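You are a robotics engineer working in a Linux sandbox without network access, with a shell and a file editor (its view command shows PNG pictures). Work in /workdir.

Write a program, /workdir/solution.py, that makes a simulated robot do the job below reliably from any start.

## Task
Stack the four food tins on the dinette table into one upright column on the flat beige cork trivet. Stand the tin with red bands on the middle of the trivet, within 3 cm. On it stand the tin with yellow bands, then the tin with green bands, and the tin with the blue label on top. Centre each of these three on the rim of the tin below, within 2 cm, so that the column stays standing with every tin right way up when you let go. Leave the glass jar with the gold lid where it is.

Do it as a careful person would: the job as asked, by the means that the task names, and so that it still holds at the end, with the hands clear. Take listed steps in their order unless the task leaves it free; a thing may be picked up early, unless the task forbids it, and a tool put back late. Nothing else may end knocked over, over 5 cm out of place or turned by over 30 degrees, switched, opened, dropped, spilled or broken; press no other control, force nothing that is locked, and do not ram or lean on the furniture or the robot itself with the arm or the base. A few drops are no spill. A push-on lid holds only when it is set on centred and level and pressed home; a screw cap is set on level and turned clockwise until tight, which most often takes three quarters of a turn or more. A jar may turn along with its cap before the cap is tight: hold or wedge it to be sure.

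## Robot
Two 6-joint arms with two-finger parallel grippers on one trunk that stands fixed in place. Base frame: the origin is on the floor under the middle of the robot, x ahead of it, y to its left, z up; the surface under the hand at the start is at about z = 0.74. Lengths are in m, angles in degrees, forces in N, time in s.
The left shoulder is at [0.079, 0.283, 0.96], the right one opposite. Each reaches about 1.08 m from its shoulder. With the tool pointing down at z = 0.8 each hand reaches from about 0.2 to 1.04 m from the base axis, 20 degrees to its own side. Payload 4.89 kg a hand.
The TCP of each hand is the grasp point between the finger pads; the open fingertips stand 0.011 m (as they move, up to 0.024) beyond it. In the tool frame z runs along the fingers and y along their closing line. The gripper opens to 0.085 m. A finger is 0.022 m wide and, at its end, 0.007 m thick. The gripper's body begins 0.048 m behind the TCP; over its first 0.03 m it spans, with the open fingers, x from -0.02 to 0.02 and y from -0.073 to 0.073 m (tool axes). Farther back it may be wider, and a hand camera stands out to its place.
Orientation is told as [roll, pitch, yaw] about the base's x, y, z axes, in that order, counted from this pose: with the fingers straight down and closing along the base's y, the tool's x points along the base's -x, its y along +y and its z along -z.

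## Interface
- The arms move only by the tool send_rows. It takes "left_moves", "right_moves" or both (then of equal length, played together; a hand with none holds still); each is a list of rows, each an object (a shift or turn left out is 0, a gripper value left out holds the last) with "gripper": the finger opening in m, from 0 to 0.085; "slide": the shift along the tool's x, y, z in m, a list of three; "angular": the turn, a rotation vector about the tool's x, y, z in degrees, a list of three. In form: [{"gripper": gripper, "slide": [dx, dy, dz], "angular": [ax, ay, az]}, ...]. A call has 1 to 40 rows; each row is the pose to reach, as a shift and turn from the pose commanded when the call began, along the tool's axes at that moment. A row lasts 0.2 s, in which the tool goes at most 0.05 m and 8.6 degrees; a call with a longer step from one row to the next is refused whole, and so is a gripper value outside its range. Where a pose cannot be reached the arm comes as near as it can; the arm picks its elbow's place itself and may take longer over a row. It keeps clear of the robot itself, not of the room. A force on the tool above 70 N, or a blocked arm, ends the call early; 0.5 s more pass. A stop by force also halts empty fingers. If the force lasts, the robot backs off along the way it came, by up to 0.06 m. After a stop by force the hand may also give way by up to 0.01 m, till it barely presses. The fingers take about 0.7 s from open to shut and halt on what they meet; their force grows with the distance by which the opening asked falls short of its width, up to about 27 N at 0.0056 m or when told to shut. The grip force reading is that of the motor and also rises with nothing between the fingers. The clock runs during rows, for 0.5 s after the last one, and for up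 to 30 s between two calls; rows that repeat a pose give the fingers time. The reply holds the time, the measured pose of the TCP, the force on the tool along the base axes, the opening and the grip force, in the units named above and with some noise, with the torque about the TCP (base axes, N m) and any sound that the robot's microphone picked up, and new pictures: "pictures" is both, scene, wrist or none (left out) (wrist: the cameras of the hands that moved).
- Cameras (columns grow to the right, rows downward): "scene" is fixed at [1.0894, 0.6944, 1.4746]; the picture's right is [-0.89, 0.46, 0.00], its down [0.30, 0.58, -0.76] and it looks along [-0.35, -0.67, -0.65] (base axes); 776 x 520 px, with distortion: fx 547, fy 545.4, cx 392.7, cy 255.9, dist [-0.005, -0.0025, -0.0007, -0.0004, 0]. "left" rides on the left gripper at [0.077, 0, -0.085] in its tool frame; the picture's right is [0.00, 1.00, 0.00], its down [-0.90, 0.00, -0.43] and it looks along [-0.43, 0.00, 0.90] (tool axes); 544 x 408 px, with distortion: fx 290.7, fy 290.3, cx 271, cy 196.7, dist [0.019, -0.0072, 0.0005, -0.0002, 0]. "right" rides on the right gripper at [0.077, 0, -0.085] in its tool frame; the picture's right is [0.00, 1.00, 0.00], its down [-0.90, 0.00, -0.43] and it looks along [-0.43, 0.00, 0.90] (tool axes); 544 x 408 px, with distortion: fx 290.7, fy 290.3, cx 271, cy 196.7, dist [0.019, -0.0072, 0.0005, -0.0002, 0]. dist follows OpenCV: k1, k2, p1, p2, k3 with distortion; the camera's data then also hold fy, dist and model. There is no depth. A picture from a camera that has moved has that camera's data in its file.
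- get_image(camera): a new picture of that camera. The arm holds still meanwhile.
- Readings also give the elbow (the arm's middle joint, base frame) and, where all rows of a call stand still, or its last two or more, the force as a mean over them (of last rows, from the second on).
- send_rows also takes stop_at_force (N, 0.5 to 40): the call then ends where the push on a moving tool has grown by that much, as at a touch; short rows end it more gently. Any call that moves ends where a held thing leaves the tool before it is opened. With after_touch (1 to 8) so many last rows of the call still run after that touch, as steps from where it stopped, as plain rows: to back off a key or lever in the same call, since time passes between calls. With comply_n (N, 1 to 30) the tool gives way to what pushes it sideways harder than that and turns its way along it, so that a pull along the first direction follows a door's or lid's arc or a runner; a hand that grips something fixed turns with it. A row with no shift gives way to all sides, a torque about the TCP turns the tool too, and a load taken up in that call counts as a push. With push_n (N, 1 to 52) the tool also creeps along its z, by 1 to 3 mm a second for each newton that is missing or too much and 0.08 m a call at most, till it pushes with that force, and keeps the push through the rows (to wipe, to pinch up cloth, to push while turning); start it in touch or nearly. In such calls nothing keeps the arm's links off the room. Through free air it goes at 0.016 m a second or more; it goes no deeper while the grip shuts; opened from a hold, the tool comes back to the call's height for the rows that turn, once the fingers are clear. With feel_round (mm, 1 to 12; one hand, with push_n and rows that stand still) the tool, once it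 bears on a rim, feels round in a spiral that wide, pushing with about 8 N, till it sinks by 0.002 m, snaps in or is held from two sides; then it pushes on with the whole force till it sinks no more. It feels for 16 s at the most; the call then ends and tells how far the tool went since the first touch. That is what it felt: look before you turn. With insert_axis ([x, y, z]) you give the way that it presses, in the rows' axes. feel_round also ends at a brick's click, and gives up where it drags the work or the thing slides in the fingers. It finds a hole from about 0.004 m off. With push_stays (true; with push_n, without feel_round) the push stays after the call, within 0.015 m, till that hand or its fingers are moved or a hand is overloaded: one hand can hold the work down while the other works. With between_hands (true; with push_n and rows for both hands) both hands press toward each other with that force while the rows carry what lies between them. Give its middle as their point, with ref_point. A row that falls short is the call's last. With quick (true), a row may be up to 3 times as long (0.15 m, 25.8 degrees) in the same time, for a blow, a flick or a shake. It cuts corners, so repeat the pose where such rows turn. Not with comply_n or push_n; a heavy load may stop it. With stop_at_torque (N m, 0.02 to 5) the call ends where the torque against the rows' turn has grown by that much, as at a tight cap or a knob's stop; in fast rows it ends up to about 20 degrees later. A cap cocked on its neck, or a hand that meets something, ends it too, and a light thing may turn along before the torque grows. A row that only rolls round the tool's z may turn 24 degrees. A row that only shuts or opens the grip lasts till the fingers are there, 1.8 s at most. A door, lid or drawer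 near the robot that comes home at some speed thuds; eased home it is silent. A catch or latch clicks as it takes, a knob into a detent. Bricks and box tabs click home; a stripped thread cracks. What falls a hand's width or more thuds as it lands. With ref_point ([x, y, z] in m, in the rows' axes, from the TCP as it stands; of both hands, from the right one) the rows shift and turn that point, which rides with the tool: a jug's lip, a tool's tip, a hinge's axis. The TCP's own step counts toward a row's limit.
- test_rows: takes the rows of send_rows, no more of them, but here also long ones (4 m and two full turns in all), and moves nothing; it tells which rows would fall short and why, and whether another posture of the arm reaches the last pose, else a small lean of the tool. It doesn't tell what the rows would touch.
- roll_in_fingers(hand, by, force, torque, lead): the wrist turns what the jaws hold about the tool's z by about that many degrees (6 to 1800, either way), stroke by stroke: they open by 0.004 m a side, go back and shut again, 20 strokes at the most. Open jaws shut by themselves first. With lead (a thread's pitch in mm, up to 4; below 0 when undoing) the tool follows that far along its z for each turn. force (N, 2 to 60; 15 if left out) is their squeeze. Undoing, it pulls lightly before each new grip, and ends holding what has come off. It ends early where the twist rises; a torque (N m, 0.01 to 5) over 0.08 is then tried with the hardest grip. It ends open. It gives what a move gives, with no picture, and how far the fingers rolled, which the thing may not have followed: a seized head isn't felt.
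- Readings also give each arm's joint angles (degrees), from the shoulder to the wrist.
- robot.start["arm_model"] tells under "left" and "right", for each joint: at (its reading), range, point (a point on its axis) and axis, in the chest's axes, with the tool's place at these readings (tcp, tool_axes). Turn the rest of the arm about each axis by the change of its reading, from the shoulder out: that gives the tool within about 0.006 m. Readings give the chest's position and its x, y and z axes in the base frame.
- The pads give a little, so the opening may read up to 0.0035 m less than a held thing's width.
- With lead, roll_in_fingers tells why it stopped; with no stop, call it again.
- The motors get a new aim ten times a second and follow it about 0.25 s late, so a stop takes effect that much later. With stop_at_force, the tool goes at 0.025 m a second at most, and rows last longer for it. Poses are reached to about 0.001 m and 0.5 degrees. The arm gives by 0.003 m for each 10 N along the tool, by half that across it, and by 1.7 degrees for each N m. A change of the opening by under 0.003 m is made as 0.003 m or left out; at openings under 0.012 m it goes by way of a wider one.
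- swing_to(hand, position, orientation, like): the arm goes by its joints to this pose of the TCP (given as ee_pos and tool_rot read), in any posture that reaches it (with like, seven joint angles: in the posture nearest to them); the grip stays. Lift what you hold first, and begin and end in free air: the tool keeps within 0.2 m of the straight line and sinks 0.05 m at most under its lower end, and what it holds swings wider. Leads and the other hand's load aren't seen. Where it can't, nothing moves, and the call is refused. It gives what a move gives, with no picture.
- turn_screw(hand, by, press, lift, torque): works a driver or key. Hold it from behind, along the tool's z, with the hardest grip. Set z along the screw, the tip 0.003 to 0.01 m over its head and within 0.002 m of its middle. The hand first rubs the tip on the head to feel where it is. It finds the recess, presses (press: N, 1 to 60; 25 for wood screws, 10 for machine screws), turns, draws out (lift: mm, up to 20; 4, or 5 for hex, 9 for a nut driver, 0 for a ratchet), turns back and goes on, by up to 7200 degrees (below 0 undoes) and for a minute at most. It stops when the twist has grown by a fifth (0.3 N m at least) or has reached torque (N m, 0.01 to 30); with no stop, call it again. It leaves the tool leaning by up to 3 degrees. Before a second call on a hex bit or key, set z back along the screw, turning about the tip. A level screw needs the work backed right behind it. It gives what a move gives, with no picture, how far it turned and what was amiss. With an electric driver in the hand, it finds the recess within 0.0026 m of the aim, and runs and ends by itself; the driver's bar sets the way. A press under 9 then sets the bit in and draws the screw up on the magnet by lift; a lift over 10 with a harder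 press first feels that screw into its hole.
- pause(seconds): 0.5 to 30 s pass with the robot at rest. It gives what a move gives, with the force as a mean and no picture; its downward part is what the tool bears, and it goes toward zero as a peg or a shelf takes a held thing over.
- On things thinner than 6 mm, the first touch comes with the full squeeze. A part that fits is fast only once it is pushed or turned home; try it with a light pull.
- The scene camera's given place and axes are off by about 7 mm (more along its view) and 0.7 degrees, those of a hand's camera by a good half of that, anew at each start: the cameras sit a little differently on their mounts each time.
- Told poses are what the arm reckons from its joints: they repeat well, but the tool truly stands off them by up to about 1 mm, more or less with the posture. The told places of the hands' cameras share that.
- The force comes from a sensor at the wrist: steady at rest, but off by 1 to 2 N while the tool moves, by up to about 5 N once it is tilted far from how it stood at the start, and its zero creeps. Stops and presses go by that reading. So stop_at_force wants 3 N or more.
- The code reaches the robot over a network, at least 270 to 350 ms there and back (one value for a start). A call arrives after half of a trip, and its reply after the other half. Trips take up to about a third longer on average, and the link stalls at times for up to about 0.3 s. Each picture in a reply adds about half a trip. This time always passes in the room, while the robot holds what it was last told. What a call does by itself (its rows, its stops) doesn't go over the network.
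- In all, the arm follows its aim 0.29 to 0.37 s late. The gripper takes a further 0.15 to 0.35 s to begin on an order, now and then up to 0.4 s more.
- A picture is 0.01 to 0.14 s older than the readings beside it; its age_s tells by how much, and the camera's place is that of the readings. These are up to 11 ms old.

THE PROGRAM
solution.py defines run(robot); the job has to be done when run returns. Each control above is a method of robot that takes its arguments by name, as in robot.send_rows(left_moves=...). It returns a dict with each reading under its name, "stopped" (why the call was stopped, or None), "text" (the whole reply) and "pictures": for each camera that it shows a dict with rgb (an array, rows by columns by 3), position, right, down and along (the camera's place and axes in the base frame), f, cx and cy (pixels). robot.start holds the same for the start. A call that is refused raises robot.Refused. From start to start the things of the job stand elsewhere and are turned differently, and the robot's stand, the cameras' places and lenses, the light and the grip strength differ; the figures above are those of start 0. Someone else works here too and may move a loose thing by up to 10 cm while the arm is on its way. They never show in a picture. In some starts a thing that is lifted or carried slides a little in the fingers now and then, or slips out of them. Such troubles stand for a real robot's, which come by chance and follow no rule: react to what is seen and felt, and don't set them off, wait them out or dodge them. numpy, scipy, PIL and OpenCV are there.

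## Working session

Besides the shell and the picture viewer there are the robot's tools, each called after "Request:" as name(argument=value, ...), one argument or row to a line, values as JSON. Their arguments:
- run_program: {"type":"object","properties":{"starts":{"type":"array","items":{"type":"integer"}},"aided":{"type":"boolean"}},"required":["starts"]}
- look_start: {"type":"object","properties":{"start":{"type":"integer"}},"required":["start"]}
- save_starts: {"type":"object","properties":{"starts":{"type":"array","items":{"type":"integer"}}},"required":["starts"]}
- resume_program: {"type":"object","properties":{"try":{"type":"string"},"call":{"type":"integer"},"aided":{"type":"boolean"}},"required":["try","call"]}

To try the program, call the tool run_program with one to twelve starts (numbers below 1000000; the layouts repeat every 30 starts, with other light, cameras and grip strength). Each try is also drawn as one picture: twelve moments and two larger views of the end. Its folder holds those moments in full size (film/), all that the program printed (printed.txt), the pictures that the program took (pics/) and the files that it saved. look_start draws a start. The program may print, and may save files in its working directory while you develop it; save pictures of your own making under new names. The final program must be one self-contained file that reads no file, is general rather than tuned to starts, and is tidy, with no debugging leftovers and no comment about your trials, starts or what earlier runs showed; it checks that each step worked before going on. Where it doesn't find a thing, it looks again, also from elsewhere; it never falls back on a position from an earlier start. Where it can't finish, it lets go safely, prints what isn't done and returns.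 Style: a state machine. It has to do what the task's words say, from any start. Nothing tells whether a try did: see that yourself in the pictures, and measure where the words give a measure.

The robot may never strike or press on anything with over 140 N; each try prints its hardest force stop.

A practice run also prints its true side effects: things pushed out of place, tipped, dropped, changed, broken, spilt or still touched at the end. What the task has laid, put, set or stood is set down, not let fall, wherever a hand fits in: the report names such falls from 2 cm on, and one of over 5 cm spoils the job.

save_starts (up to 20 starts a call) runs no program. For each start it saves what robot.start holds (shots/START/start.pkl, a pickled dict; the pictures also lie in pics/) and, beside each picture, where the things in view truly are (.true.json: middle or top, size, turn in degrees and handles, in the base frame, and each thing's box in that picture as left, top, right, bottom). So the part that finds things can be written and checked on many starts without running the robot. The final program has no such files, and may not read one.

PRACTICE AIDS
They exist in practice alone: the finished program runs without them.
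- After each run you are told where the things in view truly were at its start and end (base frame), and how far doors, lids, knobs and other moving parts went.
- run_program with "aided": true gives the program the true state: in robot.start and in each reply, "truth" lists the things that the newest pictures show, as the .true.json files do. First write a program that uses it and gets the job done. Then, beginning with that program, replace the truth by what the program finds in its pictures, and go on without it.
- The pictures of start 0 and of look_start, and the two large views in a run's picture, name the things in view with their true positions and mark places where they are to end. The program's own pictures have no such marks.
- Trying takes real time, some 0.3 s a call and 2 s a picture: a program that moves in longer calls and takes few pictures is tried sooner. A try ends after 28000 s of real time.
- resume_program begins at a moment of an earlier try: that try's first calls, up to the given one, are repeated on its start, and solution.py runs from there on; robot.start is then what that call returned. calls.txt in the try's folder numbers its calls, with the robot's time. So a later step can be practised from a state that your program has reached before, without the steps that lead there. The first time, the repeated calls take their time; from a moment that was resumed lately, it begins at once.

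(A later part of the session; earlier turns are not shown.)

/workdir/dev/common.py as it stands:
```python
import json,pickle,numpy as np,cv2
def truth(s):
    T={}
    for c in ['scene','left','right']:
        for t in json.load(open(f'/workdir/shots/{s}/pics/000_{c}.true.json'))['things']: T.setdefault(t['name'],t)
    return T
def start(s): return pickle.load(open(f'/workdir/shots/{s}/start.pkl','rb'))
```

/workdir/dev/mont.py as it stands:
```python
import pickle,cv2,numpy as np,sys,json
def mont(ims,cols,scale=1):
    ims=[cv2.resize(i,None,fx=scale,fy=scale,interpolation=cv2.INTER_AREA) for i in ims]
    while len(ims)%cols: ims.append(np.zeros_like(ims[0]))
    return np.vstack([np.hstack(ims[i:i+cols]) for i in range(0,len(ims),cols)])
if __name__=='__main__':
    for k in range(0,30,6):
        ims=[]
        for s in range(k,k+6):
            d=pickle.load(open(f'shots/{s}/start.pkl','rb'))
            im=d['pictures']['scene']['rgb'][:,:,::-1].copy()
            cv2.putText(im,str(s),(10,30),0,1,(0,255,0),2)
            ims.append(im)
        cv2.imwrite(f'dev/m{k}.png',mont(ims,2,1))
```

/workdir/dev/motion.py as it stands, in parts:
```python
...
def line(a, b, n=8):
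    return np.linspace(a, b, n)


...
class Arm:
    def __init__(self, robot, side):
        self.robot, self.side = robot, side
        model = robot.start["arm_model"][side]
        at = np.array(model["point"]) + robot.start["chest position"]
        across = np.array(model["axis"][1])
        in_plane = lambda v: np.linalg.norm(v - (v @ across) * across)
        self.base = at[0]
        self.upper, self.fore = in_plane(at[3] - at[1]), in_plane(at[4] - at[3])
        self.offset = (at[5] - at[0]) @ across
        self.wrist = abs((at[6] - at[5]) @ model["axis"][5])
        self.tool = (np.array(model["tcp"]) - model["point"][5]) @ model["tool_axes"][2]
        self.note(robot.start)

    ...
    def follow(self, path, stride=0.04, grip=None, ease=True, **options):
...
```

```bash
cd /workdir; grep -v "joints allow a turn about the tool's z of: \[[-0-9., ]*\]\"\]$" runs/003_start5/printed.txt | cut -c1-220 | head -70; ls runs/003_start5 runs/003_start5/pics | head -30
```

```text
   route 0.25 [[0.64, 0.37, 1.07], [0.58, 0.4, 1.13], [0.55, 0.41, 1.16], [0.53, 0.43, 1.18], [0.45, 0.45, 1.24]]
4.3 go left stop=None w=0.0851 gf=0.0 F=[-1.5 -1.3 -1.6] T=[0.11, -0.22, 0.11] ('err', array([-0.1, -0.6,  0.7,  0.2,  0.1]))
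   route 0.25 [[0.52, -0.21, 1.15], [0.51, -0.32, 1.18], [0.49, -0.38, 1.22], [0.48, -0.42, 1.23], [0.45, -0.45, 1.24]]
8.9 go right stop=None w=0.0851 gf=0.2 F=[-0.5 -0.6 -0.3] T=[0.11, -0.06, 0.0] ('err', array([-0.2, -0.1,  0.4,  0.1,  0.2]))
red 0.0 left [-26.49004447  20.        ] [-36.71793696  20.        ]
   route 0.29 [[0.45, 0.45, 1.24], [0.48, 0.4, 1.15], [0.51, 0.32, 1.06], [0.52, 0.26, 0.99], [0.52, 0.19, 0.9]]
13.8 go left stop=None w=0.0851 gf=0.1 F=[-1.5  0.1 -1.1] T=[0.0, -0.25, 0.04] ('err', array([-2.4, -0. , -1.1, -0.2, -0.3]))
16.7 down left stop=None w=0.0851 gf=0.0 F=[-1.1 -0.6 -1.3] T=[0.08, -0.22, 0.07] ('err', array([-0.9, -0.1,  0.6, -0.2,  0.2]))
19.2 grip left stop=None w=0.0731 gf=22.0 F=[-1.2 -0.4 -0.9] T=[0.08, -0.43, 0.04] ('err', array([-0.7,  0.2,  0.8, -0.2,  0.3]))
   moved red [0.549 0.175 0.74 ] [0.55  0.174 0.768] 1
21.6 lift left stop=None w=0.0731 gf=21.9 F=[-2.1 -0.6 -5. ] T=[0.09, -0.32, 0.05] ('err', array([ 0.6, -0.7, -0.5,  0.4, -0.4]))
   route 0.24 [[0.55, 0.18, 0.85], [0.55, 0.14, 0.86], [0.58, 0.1, 0.86], [0.6, 0.05, 0.86], [0.63, -0.0, 0.86]]
   moved red [0.55  0.174 0.768] [ 0.627 -0.005  0.776] 0
25.5 go left stop=None w=0.0731 gf=21.6 F=[-1.4 -1.2 -5.1] T=[0.14, -0.22, 0.07] ('err', array([-0.7, -0.1,  0. ,  0.1,  0.2]))
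   moved red [ 0.627 -0.005  0.776] [ 0.628 -0.005  0.771] 1
27.9 aim left stop=None w=0.0731 gf=21.3 F=[-0.9 -0.2 -5.3] T=[0.03, -0.16, 0.04] 
   moved red [ 0.628 -0.005  0.771] [ 0.629 -0.005  0.752] 0
32.0 set left stop=stopped in row 16 (left hand): the force on the tool changed by as much as was asked; the commanded pose now lies on the row's line, as far along as the tool got w=0.0731 gf=21.2 F=[-1.5 -1.6 -2.8] T=[
     ["left joints allow a turn about the tool's z of: [160.0, -180.0]", "stopped in row 16 (left hand): the force on the tool changed by as much as was asked; the commanded pose now lies on the row's line, as far along 
34.0 open left stop=None w=0.0851 gf=0.0 F=[-1.5 -0.9 -0.6] T=[0.13, -0.22, 0.07] 
36.7 back left stop=None w=0.0851 gf=0.1 F=[-1.7 -1.  -2.5] T=[0.08, -0.32, 0.08] 
yellow 0.0 right [17.27618464 20.        ] [36.10868804 20.        ]
   route 0.26 [[0.61, 0.01, 0.91], [0.58, 0.14, 1.01], [0.54, 0.24, 1.09], [0.51, 0.33, 1.16], [0.45, 0.45, 1.24]]
42.1 go left stop=None w=0.0851 gf=0.1 F=[-1.5 -1.1 -1.3] T=[0.12, -0.23, 0.09] ('err', array([-1. , -0.9,  0.6,  0. ,  0.2]))
   route 0.25 [[0.45, -0.45, 1.24], [0.55, -0.38, 1.15], [0.66, -0.31, 1.07], [0.76, -0.24, 0.98], [0.86, -0.17, 0.9]]
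47.4 go right stop=None w=0.0851 gf=0.0 F=[ 0.3 -0.2 -0.4] T=[0.02, 0.02, 0.04] ('err', array([-0.2,  0.4, -1.6,  0.2, -0.3]))
50.4 down right stop=None w=0.0851 gf=0.0 F=[-0.3 -0.3 -0.6] T=[0.05, -0.09, 0.03] ('err', array([ 0.5, -0.5,  0.8, -0.4,  0.2]))
52.9 grip right stop=None w=0.0735 gf=21.8 F=[ 0.3 -1.3  0.1] T=[0.03, -0.05, 0.08] ('err', array([ 0.3, -0.2,  1.2, -0.3,  0.3]))
   moved yellow [ 0.89  -0.163  0.74 ] [ 0.89  -0.162  0.768] 1
55.3 lift right stop=None w=0.0735 gf=22.3 F=[ 0.  -0.1 -4.9] T=[0.02, -0.04, 0.01] ('err', array([ 0. ,  0.5, -0.5,  0.2, -0.2]))
   route 0.26 [[0.89, -0.16, 0.85], [0.75, -0.09, 0.92], [0.72, -0.07, 0.96], [0.67, -0.02, 0.97], [0.63, -0.0, 0.97]]
   moved yellow [ 0.89  -0.162  0.768] [ 0.629 -0.005  0.885] 0
60.1 go right stop=None w=0.0735 gf=21.9 F=[ 1.3  0.5 -5. ] T=[-0.05, 0.13, 0.04] ('err', array([ 0. , -0.1, -0.5, -0.3,  0.1]))
   moved yellow [ 0.629 -0.005  0.885] [ 0.63  -0.005  0.88 ] 0
62.4 aim right stop=None w=0.0735 gf=21.8 F=[ 0.2 -0.3 -4.8] T=[0.06, 0.0, 0.04] 
   moved yellow [ 0.63  -0.005  0.88 ] [ 0.629 -0.005  0.862] 0
66.4 set right stop=stopped in row 16 (right hand): the force on the tool changed by as much as was asked; the commanded pose now lies on the row's line, as far along as the tool got w=0.0735 gf=22.0 F=[-0.5  0.  -3.1] T
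     ["right joints allow a turn about the tool's z of: [180.0, -160.0]", "stopped in row 16 (right hand): the force on the tool changed by as much as was asked; the commanded pose now lies on the row's line, as far alon
68.3 open right stop=None w=0.0851 gf=0.0 F=[-0.1  0.  -0.7] T=[0.01, -0.05, 0.03] 
71.1 back right stop=None w=0.0851 gf=0.0 F=[ 0.1 -0.3 -1.1] T=[0.09, -0.03, 0.01] 
green 0.0 left [-24.08362485  20.        ] [-36.78267477  20.        ]
   route 0.24 [[0.61, -0.02, 1.02], [0.56, -0.13, 1.08], [0.54, -0.23, 1.13], [0.52, -0.33, 1.19], [0.45, -0.45, 1.24]]
76.1 go right stop=None w=0.0851 gf=0.0 F=[ 0.1 -0.1 -1.2] T=[0.1, -0.02, 0.04] ('err', array([-1.6,  1.4,  1.6, -0.2,  0. ]))
   route 0.25 [[0.45, 0.45, 1.24], [0.52, 0.37, 1.14], [0.58, 0.29, 1.07], [0.64, 0.21, 0.99], [0.71, 0.13, 0.9]]
80.9 go left stop=None w=0.0851 gf=0.1 F=[-1.1 -0.5 -1.7] T=[0.02, -0.22, 0.04] ('err', array([-0.5, -0.4, -0.6, -0.2, -0.2]))
83.8 down left stop=None w=0.0851 gf=0.0 F=[-1.6 -0.8 -0.9] T=[0.06, -0.25, 0.07] ('err', array([-0.4,  0.4, -0.4,  0.2,  0.1]))
86.4 grip left stop=None w=0.0703 gf=21.6 F=[-2.8 -0.7 -0.4] T=[0.14, -0.27, 0.11] ('err', array([-0.4,  0.7, -0.1,  0.2,  0.1]))
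   moved green [0.734 0.118 0.74 ] [0.736 0.117 0.77 ] 0
89.0 lift left stop=None w=0.0703 gf=21.3 F=[-1.4  0.  -6.5] T=[-0.01, -0.27, 0.02] ('err', array([ 0.5, -0.7, -0.1,  0.3,  0.2]))
   route 0.25 [[0.74, 0.12, 0.85], [0.69, 0.11, 1.06], [0.67, 0.07, 1.08], [0.64, 0.02, 1.08], [0.63, -0.0, 1.08]]
   moved green [0.736 0.117 0.77 ] [ 0.628 -0.005  0.997] 0
93.7 go left stop=None w=0.0703 gf=21.2 F=[-1.2 -0.9 -5.5] T=[0.11, -0.19, 0.08] ('err', array([-0.2,  1.1,  0.3, -0.3, -0.2]))
   moved green [ 0.628 -0.005  0.997] [ 0.628 -0.007  0.992] 0
96.1 aim left stop=None w=0.0703 gf=22.1 F=[-1.  -0.3 -5.1] T=[0.04, -0.16, 0.05] 
   moved green [ 0.628 -0.007  0.992] [ 0.628 -0.006  0.972] 0
100.4 set left stop=stopped in row 17 (left hand): the force on the tool changed by as much as was asked; the commanded pose now lies on the row's line, as far along as the tool got w=0.0703 gf=21.4 F=[-2.2 -1.  -4. ] T=
     ["left joints allow a turn about the tool's z of: [160.0, -180.0]", "stopped in row 17 (left hand): the force on the tool changed by as much as was asked; the commanded pose now lies on the row's line, as far along 
102.4 open left stop=None w=0.0851 gf=0.0 F=[-2.2 -0.7 -1.6] T=[0.07, -0.36, 0.09] 
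105.1 back left stop=None w=0.0851 gf=0.1 F=[-1.7 -0.7 -2.2] T=[0.07, -0.3, 0.06] 
blue 0.22 right [23.41263167 55.        ] [36.15666847 55.        ]
   route 0.26 [[0.61, 0.01, 1.13], [0.57, 0.18, 1.17], [0.53, 0.28, 1.18], [0.51, 0.35, 1.21], [0.45, 0.45, 1.24]]
110.1 go left stop=None w=0.0851 gf=0.1 F=[-1.8 -1.5 -1.8] T=[0.15, -0.28, 0.13] ('err', array([ 1.7,  0.4, -1.3, -0. ,  0.1]))
   route 0.28 [[0.45, -0.45, 1.24], [0.58, -0.34, 1.15], [0.7, -0.24, 1.06], [0.83, -0.13, 0.97], [0.96, -0.03, 0.88]]
116.1 go right stop=None w=0.0851 gf=0.0 F=[ 0.   0.1 -1.4] T=[0.05, -0.15, 0.03] ('err', array([-0.7, -0.4, -1.6,  0. , -0.4]))
119.1 down right stop=None w=0.0851 gf=0.1 F=[ 0.8  0.  -1.2] T=[0.04, -0.08, 0.09] ('err', array([ 0.6, -0.3,  0.6,  0.1,  0.1]))
121.6 grip right stop=None w=0.0731 gf=22.0 F=[ 2.   0.3 -0.9] T=[0.04, -0.09, 0.12] ('err', array([ 0.5, -0.3,  0.2,  0.1,  0.2]))
   moved blue [ 1.021 -0.005  0.74 ] [ 1.021 -0.004  0.77 ] 0
124.0 lift right stop=None w=0.0731 gf=21.6 F=[ 1.1 -0.1 -7.2] T=[0.15, -0.21, 0.09] ('err', array([ 0. ,  0.5, -0.2,  0. ,  0.1]))
   route 0.27 [[1.02, -0.0, 0.86], [0.78, -0.11, 1.12], [0.74, -0.09, 1.17], [0.72, -0.08, 1.2], [0.63, -0.0, 1.2]]
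   moved blue [ 1.021 -0.004  0.77 ] [ 0.742 -0.01   0.732] 90
runs/003_start5:
calls.txt
film
film.png
pics
printed.txt
solution.py

runs/003_start5/pics:
000_left.json
000_left.png
000_right.json
000_right.png
000_scene.json
000_scene.png
001_left.json
001_left.png
001_scene.json
001_scene.png
002_right.json
002_right.png
002_scene.json
002_scene.png
003_left.json
003_left.png
003_scene.json
003_scene.png
004_left.json
004_left.png
005_left.json
```

View /workdir/runs/003_start5/film.png

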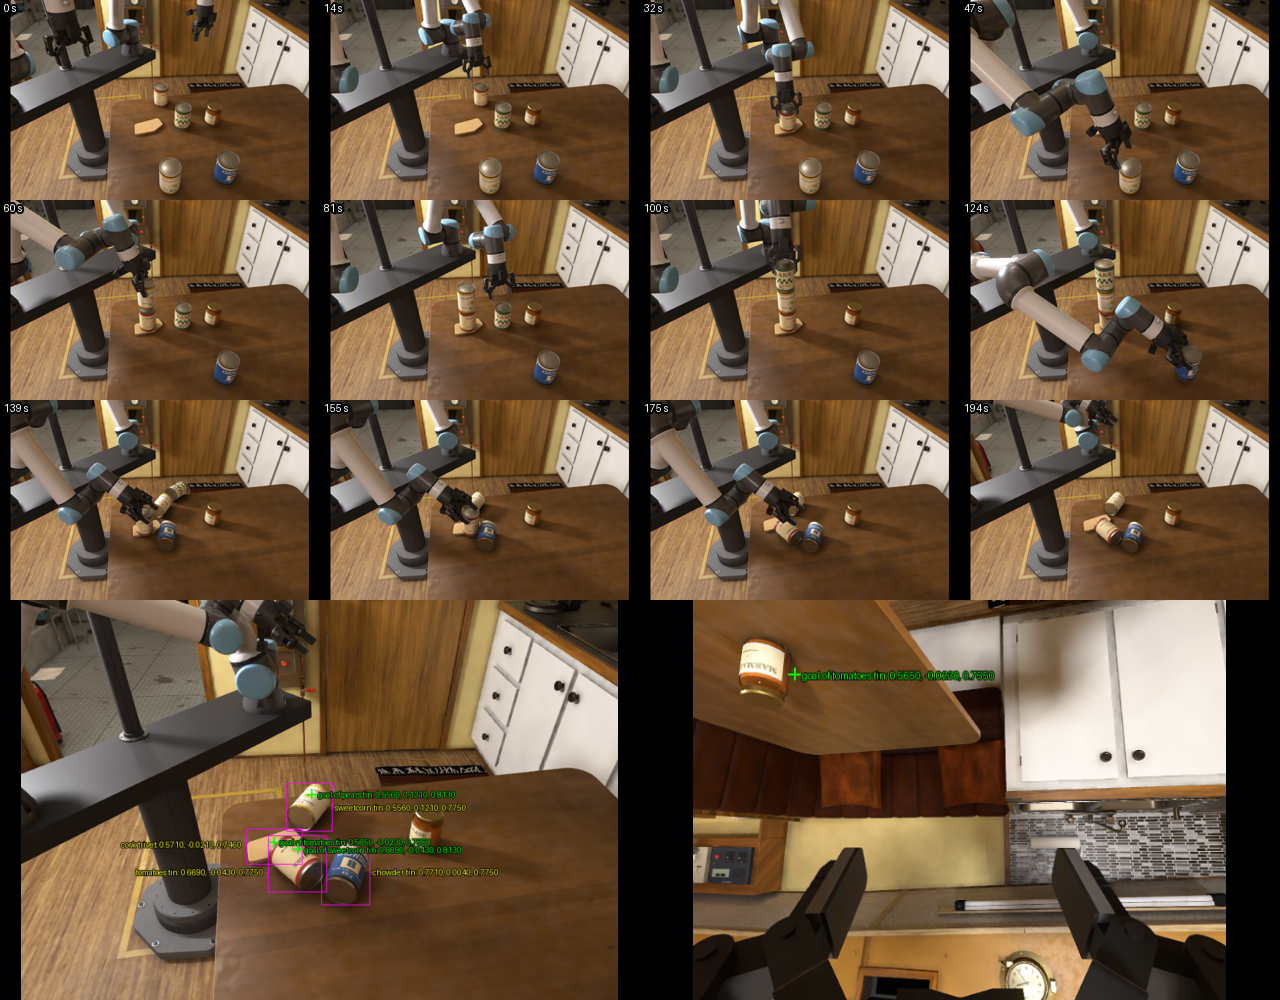

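```bash
cd /workdir; grep -v "joints allow a turn about the tool's z of: \[[-0-9., ]*\]\"\]$" runs/003_start5/printed.txt | cut -c1-330 | sed -n 68,80p; sed -n 36,42p runs/003_start5/calls.txt | cut -c1-300; ls runs/003_start5/pics | tr '\n' ' ' | sed 's/[0-9a-z_]*.json//g'
```

```text
124.0 lift right stop=None w=0.0731 gf=21.6 F=[ 1.1 -0.1 -7.2] T=[0.15, -0.21, 0.09] ('err', array([ 0. ,  0.5, -0.2,  0. ,  0.1]))
   route 0.27 [[1.02, -0.0, 0.86], [0.78, -0.11, 1.12], [0.74, -0.09, 1.17], [0.72, -0.08, 1.2], [0.63, -0.0, 1.2]]
   moved blue [ 1.021 -0.004  0.77 ] [ 0.742 -0.01   0.732] 90
128.6 go right stop=stopped in row 15 (right hand): the held thing left the tool; the commanded pose is now the measured one w=0.0364 gf=2.0 F=[ 0.8  1.1 -2.1] T=[-0.01, -0.17, -0.06] ('err', array([ 1.571e+02, -9.860e+01, -8.240e+01, -1.950e+01,  1.000e-01]))
     ["right joints allow a turn about the tool's z of: [170.0, -170.0]", 'heard: thud', 'stopped in row 15 (right hand): the held thing left the tool; the commanded pose is now the measured one']
130.9 open right stop=None w=0.0851 gf=0.0 F=[ 0.8  1.  -2.1] T=[0.01, -0.15, -0.04] 
   route 0.28 [[0.79, -0.1, 1.12], [0.76, -0.14, 0.99], [0.91, -0.29, 1.1], [0.75, -0.51, 1.02], [0.68, -0.03, 0.88]]
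   moved red [ 0.629 -0.005  0.752] [ 0.636 -0.032  0.752] 0
   moved trivet [ 0.628 -0.004  0.74 ] [ 0.63  -0.017  0.74 ] 0
   moved yellow [ 0.628 -0.005  0.862] [0.585 0.129 0.727] 90
   moved green [ 0.628 -0.005  0.972] [0.571 0.292 0.735] 90
139.3 go right stop=None w=0.0851 gf=0.1 F=[ 0.8  0.  -1.8] T=[0.1, -0.14, 0.08] ('err', array([ 0. ,  0.2, -0.4,  0.1,  0.1]))
     ["right joints allow a turn about the tool's z of: [170.0, -170.0]", 'heard: thud, thud']
36 124.0 s send_rows
37 128.6 s send_rows
38 130.9 s send_rows
39 139.3 s send_rows
40 142.3 s send_rows
41 144.8 s send_rows
42 146.9 s send_rows
 000_left.png  000_right.png  000_scene.png  001_left.png  001_scene.png  002_right.png  002_scene.png  003_left.png  003_scene.png  004_left.png  005_left.png  007_left.png  007_scene.png  008_left.png  008_scene.png  010_left.png  010_scene.png  012_left.png  012_scene.png  015_right.png  015_scene.png  016_right.png  017_right.png  019_right.png  019_scene.png  020_right.png  020_scene.png  022_right.png  022_scene.png  024_right.png  024_scene.png  026_left.png  026_scene.png  027_left.png  028_left.png  030_left.png  030_scene.png  031_left.png  031_scene.png  033_left.png  033_scene.png  035_left.png  035_scene.png  037_right.png  037_scene.png  038_right.png  039_right.png  040_right.png  040_scene.png  041_right.png  041_scene.png  042_right.png  042_scene.png  043_right.png  043_scene.png  044_right.png  045_right.png  046_right.png  046_scene.png  047_right.png  047_scene.png  048_right.png  048_scene.png  049_right.png  050_right.png  052_right.png  052_scene.png  053_right.png  053_scene.png  054_right.png  054_scene.png  055_right.png  056_right.png  057_right.png  057_scene.png  058_right.png  058_scene.png 
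```

```bash
cd /workdir; cat > dev/show.py <<'E'
import sys,cv2,numpy as np
from mont import mont
run=sys.argv[1]; cols=int(sys.argv[2]); sc=float(sys.argv[3])
ims=[]
for n in sys.argv[4:]:
    im=cv2.imread(f'/workdir/runs/{run}/pics/{n}.png')
    if im.shape[1]!=544: im=cv2.resize(im,(608,408),interpolation=cv2.INTER_AREA)[:,32:576].copy()
    cv2.putText(im,n,(5,20),0,0.6,(0,255,0),2); ims.append(im)
cv2.imwrite('/workdir/dev/a.png',mont(ims,cols,sc))
E
python3 dev/show.py 003_start5 3 0.9 001_left 002_right 003_left 004_left 005_left 008_left 012_left 020_right 031_left 037_right 040_right 041_right; cat runs/003_start5/pics/040_right.json
```

```text
{"position": [0.9161, -0.0483, 0.8483], "right": [-0.3979, 0.9174, -0.0033], "down": [0.1495, 0.0685, 0.9864], "along": [0.9052, 0.392, -0.1644], "f": 290.7, "cx": 271.0, "cy": 196.7, "fy": 290.3, "dist": [0.019, -0.0072, 0.0005, -0.0002, 0], "model": "radial", "age_s": 0.03}
```

View /workdir/dev/a.png

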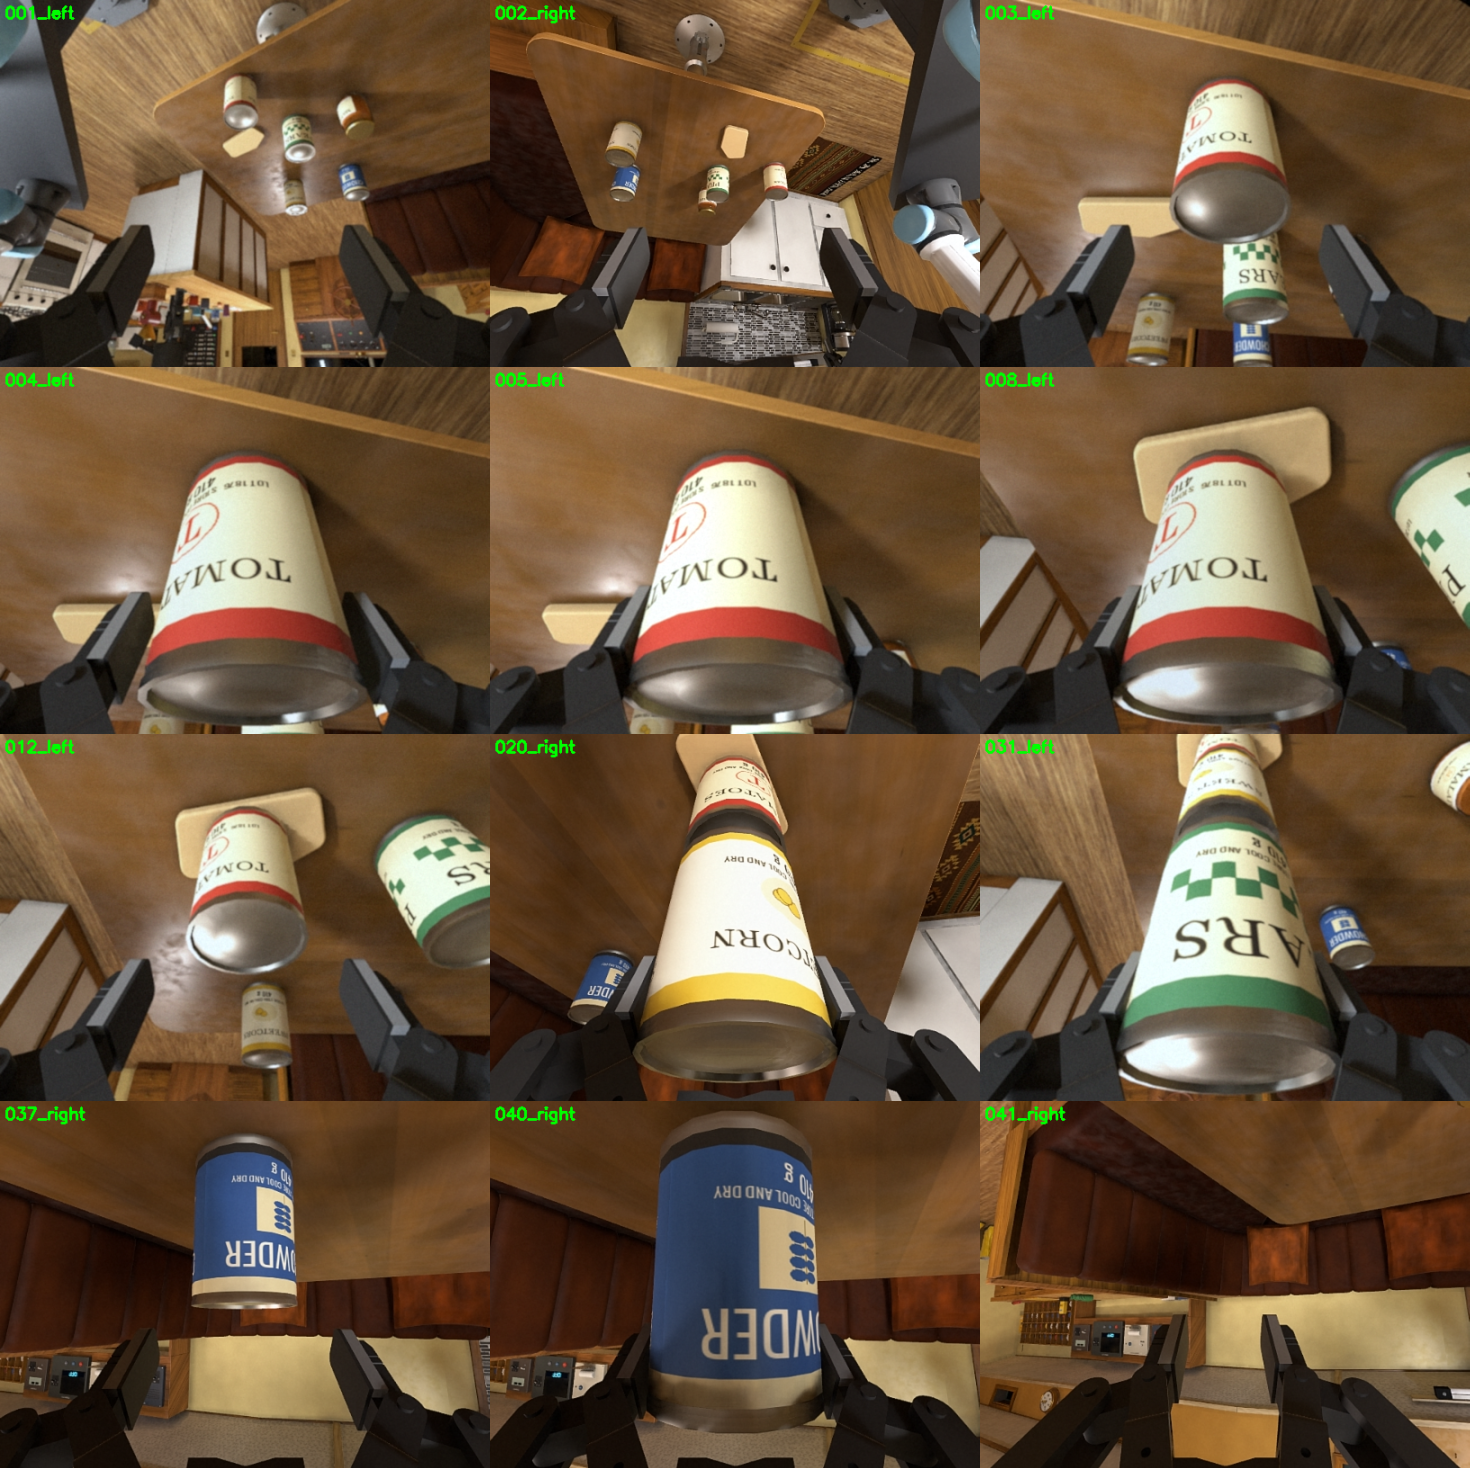

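```bash
cd /workdir; cat > dev/t1.py <<'E'

def run(robot):
    arm = Arm(robot, "right")
    def tell(r):
        t=[t for t in r.get("truth") or [] if "chow" in t["name"]]
        rel = t and np.round(arm.axes.T@(t[0]["centre"]-arm.pos),4)
        print(r["t"], r["stopped"], arm.pos, arm.width, r["right_grasp_force"], arm.force, rel, t and t[0]["tilt"], t and t[0]["yaw"])
    p = arm.pose
    goal = np.r_[0.78, -0.15, 1.15, p[3:]]
    for k in np.linspace(0, 1, 9)[1:]:
        r = arm.follow(p + k * (goal - p), 0.012, pictures="wrist"); tell(r)
        if r["stopped"]: return
    for k in range(3):
        for g in (goal + [0, -0.15, -0.1, 0, 0], goal):
            r = arm.follow(g, 0.035, pictures="wrist"); tell(r)
            if r["stopped"]: return
E
python3 - <<'E'
import re
m=open('/workdir/dev/motion.py').read()
m=m.replace('model = robot.start["arm_model"][side]','model = MODEL[side]')
import pickle
d=pickle.load(open('/workdir/shots/5/start.pkl','rb'))
open('/workdir/solution.py','w').write('MODEL='+repr(d['arm_model'])+'\n'+m.replace('robot.start["chest position"]','np.array([0,0,0.96])')+open('/workdir/dev/t1.py').read())
E
```

```text
(no output)
```

Request:
resume_program(
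  try="runs/003_start5",
  call=36,
  aided=true,
)

```text
start 5: the program ran to its end; ended at 142 s after 6 calls; force stops 0; side effects: chowder tin1 tipped; picture: runs/004_start5/film.png
truly, at the start (base frame, m): tomatoes tin middle [0.549, 0.176, 0.795], turned 19.0 degrees; cork trivet middle [0.628, -0.004, 0.746], turned 66.0 degrees; sweetcorn tin middle [0.89, -0.162, 0.795], turned -33.0 degrees; pears tin middle [0.735, 0.118, 0.795], turned 121.0 degrees; chowder tin middle [1.021, -0.004, 0.795], turned 158.0 degrees; marmalade jar middle [0.83, 0.231, 0.79], turned -45.0 degrees
truly, at the end (base frame, m): tomatoes tin middle [0.629, -0.005, 0.807], turned 9.0 degrees; cork trivet middle [0.628, -0.004, 0.746], turned 66.0 degrees; sweetcorn tin middle [0.628, -0.005, 0.917], turned -14.0 degrees; pears tin middle [0.628, -0.005, 1.027], turned 108.0 degrees; chowder tin middle [0.904, 0.003, 0.775], turned 153.0 degrees; marmalade jar middle [0.83, 0.231, 0.79], turned -45.0 degrees
127.3 None [ 0.9911 -0.0222  0.8988] 0.0731 21.4 [ 1.3  0.2 -6.4] [0.031  0.     0.0217] 1 157.0
130.2 None [ 0.9608 -0.04    0.9352] 0.0731 21.5 [ 1.1  0.6 -7.7] [ 0.0315 -0.0009  0.0217] 0 158.0
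133.2 None [ 0.9305 -0.0589  0.97  ] 0.0731 22.0 [ 1.8 -0.2 -7. ] [0.0315 0.0002 0.0213] 0 158.0
136.2 None [ 0.9009 -0.0769  1.0068] 0.0731 21.7 [ 1.   0.3 -6.9] [ 0.0318 -0.0003  0.0223] 0 158.0
139.1 None [ 0.8705 -0.0952  1.0425] 0.0731 21.3 [ 1.8  0.4 -6.4] [ 0.0321 -0.0004  0.0213] 0 157.0
141.4 stopped in row 7 (right hand): the held thing left the tool; the commanded pose is now the measured one [ 0.8449 -0.1102  1.072 ] 0.0623 0.0 [ 1.2  0.7 -2.4] [0.1871 0.0807 0.2501] 90 153.0
```

```bash
cd /workdir/dev; python3 - <<'E'
from common import *
from mont import mont
from scipy.spatial.transform import Rotation
DOWN=np.diag([-1.,1,-1])
ims=[]
for s,c in [(1,'left'),(2,'right'),(4,'left'),(11,'right'),(7,'left'),(21,'right')]:
    d=start(s); p=d['pictures'][c]
    R=Rotation.from_euler('xyz',d[c+'_tool_rot'],degrees=True).as_matrix()@DOWN
    print(s,c,np.round(R.T@(p['position']-d[c+'_ee_pos']),4),np.round(R.T@p['along'],3),np.round(R.T@p['right'],3),p['f'],p['cx'],p['cy'],d[c+'_grip_width'])
    im=p['rgb'][225:385,:,::-1]; im=np.hstack([im[:,55:195],im[:,345:485]])
    im=(255*(im/255.)**0.7).astype(np.uint8)
    ims.append(cv2.resize(im,None,fx=2.6,fy=2.6,interpolation=cv2.INTER_CUBIC))
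cv2.imwrite('a.png',mont(ims,2))
E
```

```text
1 left [ 0.0774 -0.0009 -0.0843] [-0.43  -0.     0.903] [0.001 1.    0.001] 290.7 271.0 196.7 0.0852
2 right [ 0.077   0.0013 -0.0849] [-0.43  -0.     0.903] [-0.  1.  0.] 290.7 271.0 196.7 0.0851
4 left [ 0.0772 -0.0006 -0.0842] [-0.433 -0.002  0.902] [-0.001  1.     0.002] 290.7 271.0 196.7 0.0851
11 right [ 0.0772  0.0011 -0.0847] [-0.43   0.001  0.903] [-0.001  1.    -0.002] 290.7 271.0 196.7 0.0851
7 left [ 0.0775 -0.001  -0.0844] [-0.43   0.001  0.903] [-0.     1.    -0.001] 290.7 271.0 196.7 0.0851
21 right [ 0.0771  0.0011 -0.0849] [-0.43   0.001  0.903] [ 0.001  1.    -0.   ] 290.7 271.0 196.7 0.0851
```

View /workdir/dev/a.png

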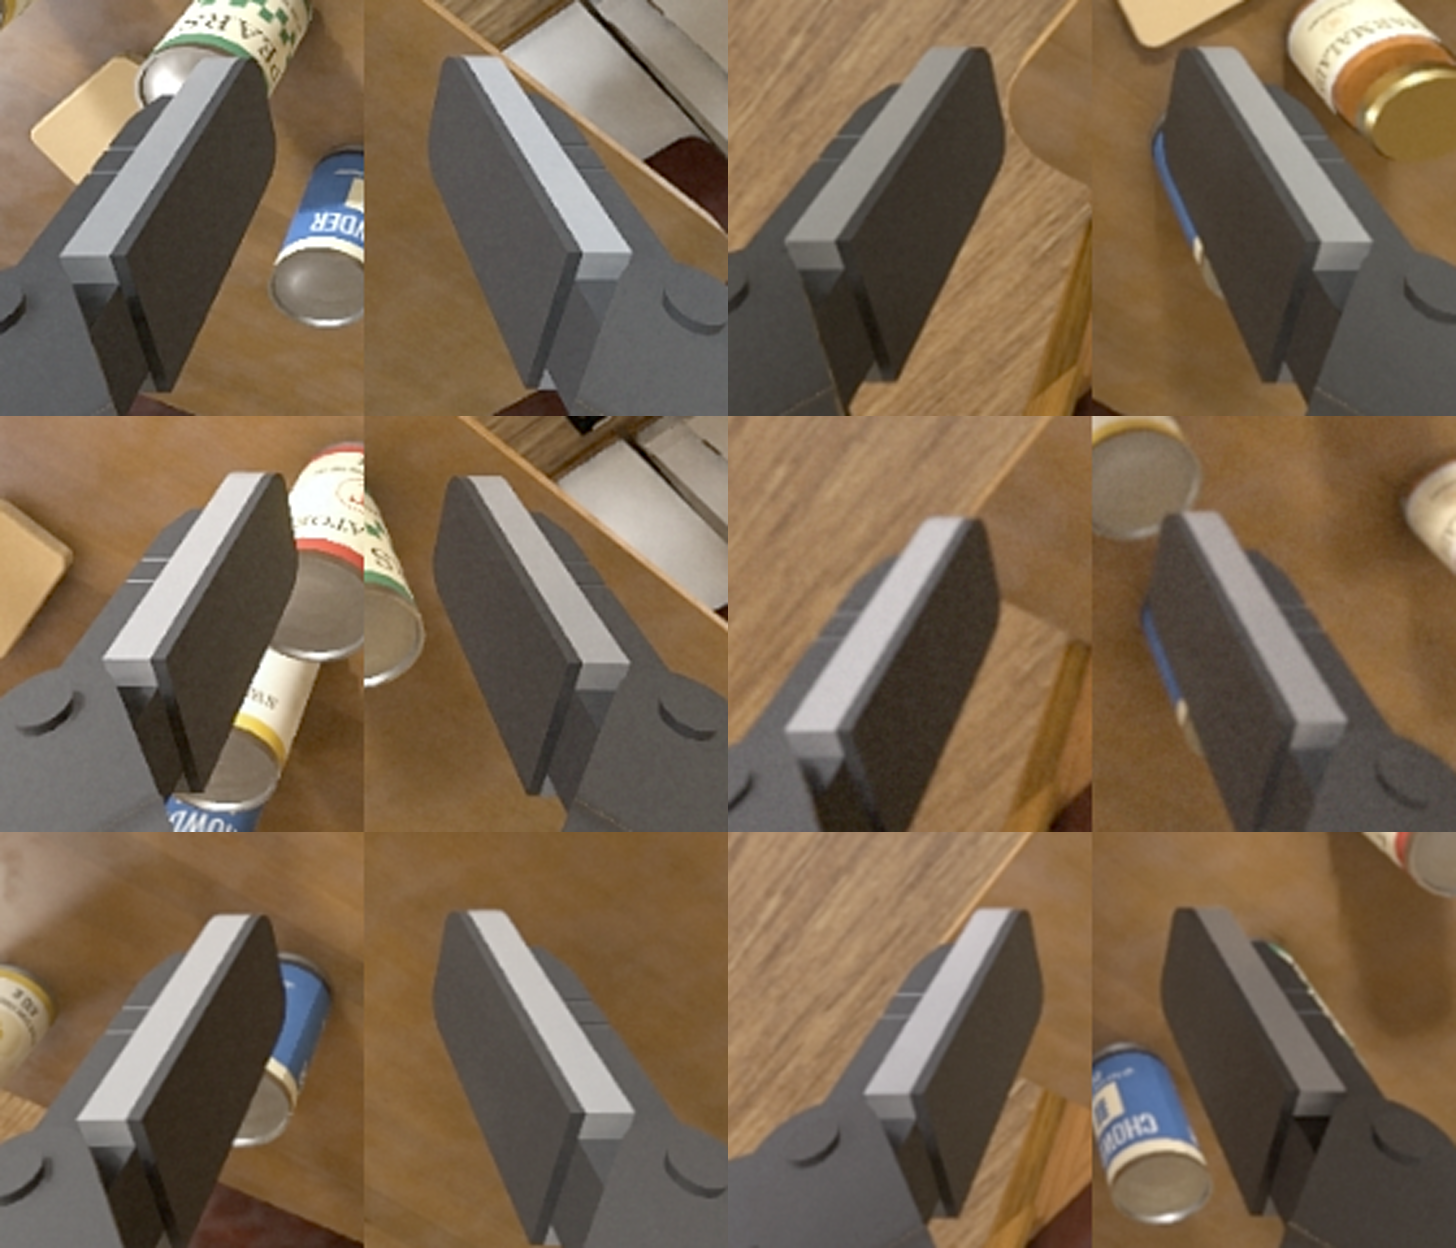

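```bash
cd /workdir/dev; cat > view.py <<'E'
import cv2
import numpy as np


class View:
    """One picture with its camera: maps points of the room to pixels and colours."""

    def __init__(self, picture, position=None, axes=None):
        self.position = np.array(picture["position"] if position is None else position, float)
        self.axes = np.array([picture[k] for k in ("right", "down", "along")]).T if axes is None else axes
        self.focal = np.array([picture["f"], picture.get("fy", picture["f"])])
        self.middle = np.array([picture["cx"], picture["cy"]])
        self.dist = np.array(picture.get("dist", np.zeros(5)))
        self.rgb = np.asarray(picture["rgb"], np.float32)
        self.shades = {}

    def shade(self, blur):
        if blur not in self.shades:
            self.shades[blur] = np.log(cv2.GaussianBlur(self.rgb, (0, 0), blur) + 12)
        return self.shades[blur]

    def pixels(self, points):
        local = (points - self.position) @ self.axes
        depth = np.maximum(local[..., 2], 1e-3)
        x, y = (local[..., 0] / depth).clip(-3, 3), (local[..., 1] / depth).clip(-3, 3)
        k1, k2, p1, p2, _ = self.dist
        r2 = np.minimum(x * x + y * y, 2)
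        gain = 1 + r2 * (k1 + k2 * r2)
        return np.stack([x * gain + 2 * p1 * x * y + p2 * (r2 + 2 * x * x),
                         y * gain + 2 * p2 * x * y + p1 * (r2 + 2 * y * y)], -1) * self.focal + self.middle


def sample(image, pixels):
    flat = pixels.reshape(-1, 2).astype(np.float32)
    padded = np.resize(flat, (-(-len(flat) // 1024), 1024, 2))
    values = cv2.remap(image, padded, None, cv2.INTER_LINEAR, borderMode=cv2.BORDER_REPLICATE)
    return values.reshape(-1, *image.shape[2:])[:len(flat)].reshape(pixels.shape[:-1] + image.shape[2:])


def steps_across(view, curves, blur):
    """Colour step across each piece of the curves (..., n, 3), from its one side to its other."""
    pixels = view.pixels(curves)
    middle, run = (pixels[..., 1:, :] + pixels[..., :-1, :]) / 2, np.diff(pixels, axis=-2)
    normal = run[..., ::-1] * [1, -1] * blur / (np.linalg.norm(run, axis=-1, keepdims=True) + 1e-9)
    image = view.shade(blur)
    return sample(image, middle + normal) - sample(image, middle - normal), middle
E
cat > fit_pads.py <<'E'
from common import *
from view import *
from scipy.spatial.transform import Rotation
from scipy.optimize import minimize
import itertools
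DOWN=np.diag([-1.,1,-1])
A=np.radians(25.5)
MOUNT=np.array([0.077,0,-0.085]); AX=np.array([[0,1,0],[-np.cos(A),0,-np.sin(A)],[-np.sin(A),0,np.cos(A)]]).T
def curves(g):
    yi,yo,zb,zt,xs,yf,xf,zb2=g
    out=[]
    for s in (-1,1):
        L=[((xs,yi,zb+.001),(xs,yi,zt-.005)),((xs,yo,zb+0.024),(xs,yo,zb+.001)),((xs,yo,zb),(xs,yi,zb)),((xs-.004,yo,zb2),(xs-.004,yi,zb2)),
           ((xs-.003,yi-.001,zt),(xs-.003,yo-.001,zt)),((xf,yf,zb+.002),(xf,yf,zt-.006))]
        for a,b in L:
            c=np.linspace(a,b,9)*[1,s,1]
            out.append(c if s>0 else c[::-1])
    return np.array(out)
W=np.tile([1,1,.4,.4,.4,.7],2)
def score(v,g,off,blur):
    d,_=steps_across(v,curves(g)[None]-off[:,None,None,:],blur)
    m=d.mean(-1); u=np.linalg.norm(d,axis=-1)/1.7
    signed=np.tile([1,1,0,1,0,0],2)[:,None]
    e=np.where(signed,SG*m,u)
    return (np.tanh(e/0.4).mean(-1)*W).sum(-1)/W.sum()
SG=-1
def grid(n): return np.array(list(itertools.product(np.linspace(-1,1,n),repeat=3)))
def fit(v,g):
    off=np.zeros(3)
    for r,n,b in [(.009,19,2.),(.0012,7,1.),(.0004,5,1.)]:
        c=off+r*grid(n); s=score(v,g,c,b); off=c[s.argmax()]
    return off,s.max()
if __name__=='__main__':
    V=[View(start(s)['pictures'][c],MOUNT,AX) for s in range(40) for c in ('left','right')]
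    g=np.array([.0437,.0495,-.0265,.011,.011,.0425,-.011,-.0265])
    for SG in (1,-1): print(SG,np.mean([fit(v,g)[1] for v in V[:6]]))
    SG=max((1,-1),key=lambda s:(globals().__setitem__('SG',s),np.mean([fit(v,g)[1] for v in V[:6]]))[1])
    for it in range(3):
        F=[fit(v,g) for v in V]; O=np.array([f[0] for f in F]); S=np.array([f[1] for f in F])
        print(np.round(O.mean(0)*1e3,2),np.round(O.std(0)*1e3,2),np.round(np.abs(O).max(0)*1e3,1),S.mean(),S.min())
        free=[0,1,2,3,6,7]
        def f(x):
            h=g.copy(); h[free]+=x*1e-3
            return -np.mean([score(v,h,o[None],1.)[0] for v,o in zip(V[:40],O)])
        r=minimize(f,np.zeros(6),method='Powell',bounds=[(-1.2,1.2)]*6,options=dict(xtol=.03,maxiter=2)); g[free]+=r.x*1e-3; print(np.round(g,4),r.fun)
    from mont import mont
    ims=[]
    for k in np.argsort(S)[[0,1,2,40]]:
        im=cv2.resize((255*(V[k].rgb[:,:,::-1]/255)**.7).astype(np.uint8),None,fx=2.6,fy=2.6,interpolation=cv2.INTER_CUBIC)
        for p in V[k].pixels(curves(g)-O[k]).reshape(-1,2): cv2.circle(im,tuple(np.round((p+.5)*2.6-.5).astype(int)),1,(0,255,0),-1)
        im=im[585:1000]; ims.append(np.hstack([im[:,143:507],im[:,897:1261]]))
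    cv2.imwrite('a.png',mont(ims,2))
E
time python3 fit_pads.py
```

```text
1 0.32863026330422634
-1 0.692056373716929
[ 0.21  0.3  -0.68] [3.28 2.54 3.89] [8.2 6.  9.4] 0.6877526107793435 0.616038757830094
[ 0.0439  0.0492 -0.0266  0.0117  0.011   0.0425 -0.0106 -0.0265] -0.7221079960847511
[ 0.2   0.31 -0.64] [3.28 2.54 3.92] [8.2 6.  9.6] 0.72110296631805 0.6325637690531902
[ 0.0439  0.0492 -0.0266  0.0117  0.011   0.0425 -0.0106 -0.0265] -0.7233319198187343
[ 0.2   0.31 -0.65] [3.29 2.54 3.93] [8.2 6.  9.6] 0.7211366209894036 0.6326739298991666
[ 0.0439  0.0492 -0.0266  0.0117  0.011   0.0425 -0.0105 -0.0265] -0.7233372650873392
real	0m39.905s
user	0m38.412s
sys	0m2.731s
```

View /workdir/dev/a.png

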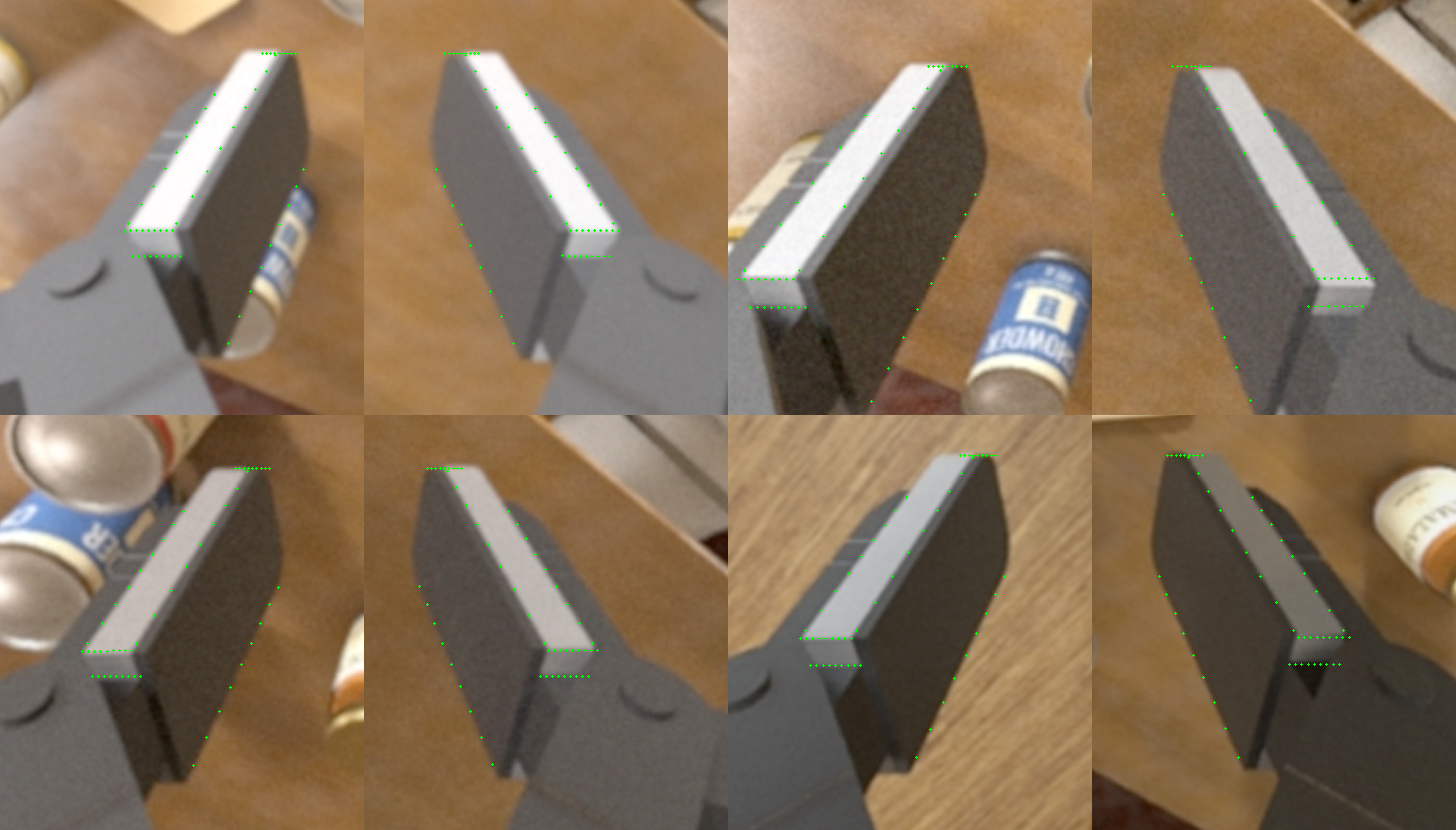

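```bash
cd /workdir/dev; cat >> common.py <<'E'
def load(run,name):
    p=json.load(open(f'/workdir/runs/{run}/pics/{name}.json')); p['rgb']=cv2.imread(f'/workdir/runs/{run}/pics/{name}.png')[:,:,::-1].copy()
    for k in ('position','right','down','along','dist'): p[k]=np.array(p[k],float)
    return p
E
cat > unwrap.py <<'E'
from common import *
from view import *
import fit_pads as fp
run='003_start5'
g=np.array([0.0439,0.0492,-0.0266,0.0117,0.011,0.0425,-0.0105,-0.0265])
off={c:fp.fit(View(load(run,'000_'+c),fp.MOUNT,fp.AX),g)[0] for c in ('left','right')}; print(off)
ims=[]
for n,xy in [('003_left',(.549,.176)),('004_left',(.549,.176)),('015_right',(.89,-.162)),('016_right',(.89,-.162)),('026_left',(.735,.118)),('027_left',(.735,.118)),('037_right',(1.021,-.004)),('038_right',(1.021,-.004))]:
    p=load(run,n); v=View(p); v.position=v.position+v.axes@fp.AX.T@off[n[4:]]
    d=v.position[:2]-xy; a=np.arctan2(d[1],d[0])+np.radians(np.linspace(-80,80,160)); h=np.linspace(.12,-.01,521)
    P=np.stack(np.broadcast_arrays(xy[0]+.036*np.cos(a)[None],xy[1]+.036*np.sin(a)[None],.74+h[:,None]),-1)
    im=sample(v.rgb,v.pixels(P))[:,:,::-1].astype(np.uint8).copy()
    for k in range(0,12): cv2.line(im,(0,40+k*40),(12,40+k*40),(0,255,0),1)
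    ims.append(im)
    prof=np.median(sample(v.rgb,v.pixels(P))[:,50:110],1)
    if n[:3] in ('004','016','027','038'):
        e=np.linalg.norm(np.diff(np.log(prof+12),axis=0),axis=1); e=np.convolve(e,np.ones(3),'same')
        print(n,[round(h[i]-.000125,4) for i in range(5,515) if e[i]==e[i-5:i+6].max() and e[i]>.15])
cv2.imwrite('a.png',np.hstack(ims))
E
python3 unwrap.py
```

```text
{'left': array([-0.0004, -0.0012,  0.0014]), 'right': array([ 0.007 , -0.0002, -0.0066])}
004_left [np.float64(0.1091), np.float64(0.1026), np.float64(0.0939), np.float64(0.0839), np.float64(0.0751), np.float64(0.0326), np.float64(0.0276), np.float64(0.0111)]
016_right [np.float64(0.1184), np.float64(0.1164), np.float64(0.1106), np.float64(0.1091), np.float64(0.1029), np.float64(0.0941), np.float64(0.0834), np.float64(0.0754), np.float64(0.0316), np.float64(0.0109), np.float64(0.0039), np.float64(-0.0031)]
027_left [np.float64(0.1089), np.float64(0.1024), np.float64(0.0934), np.float64(0.0861), np.float64(0.0801), np.float64(0.0726), np.float64(0.0586), np.float64(0.0484), np.float64(0.0314), np.float64(0.0269), np.float64(0.0096)]
038_right [np.float64(0.1184), np.float64(0.1099), np.float64(0.1026), np.float64(0.0974), np.float64(0.0944), np.float64(0.0881), np.float64(0.0866), np.float64(0.0814), np.float64(0.0736), np.float64(0.0721), np.float64(0.0326), np.float64(0.0284), np.float64(0.0119), np.float64(0.0054), np.float64(0.0004), np.float64(-0.0016)]
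```

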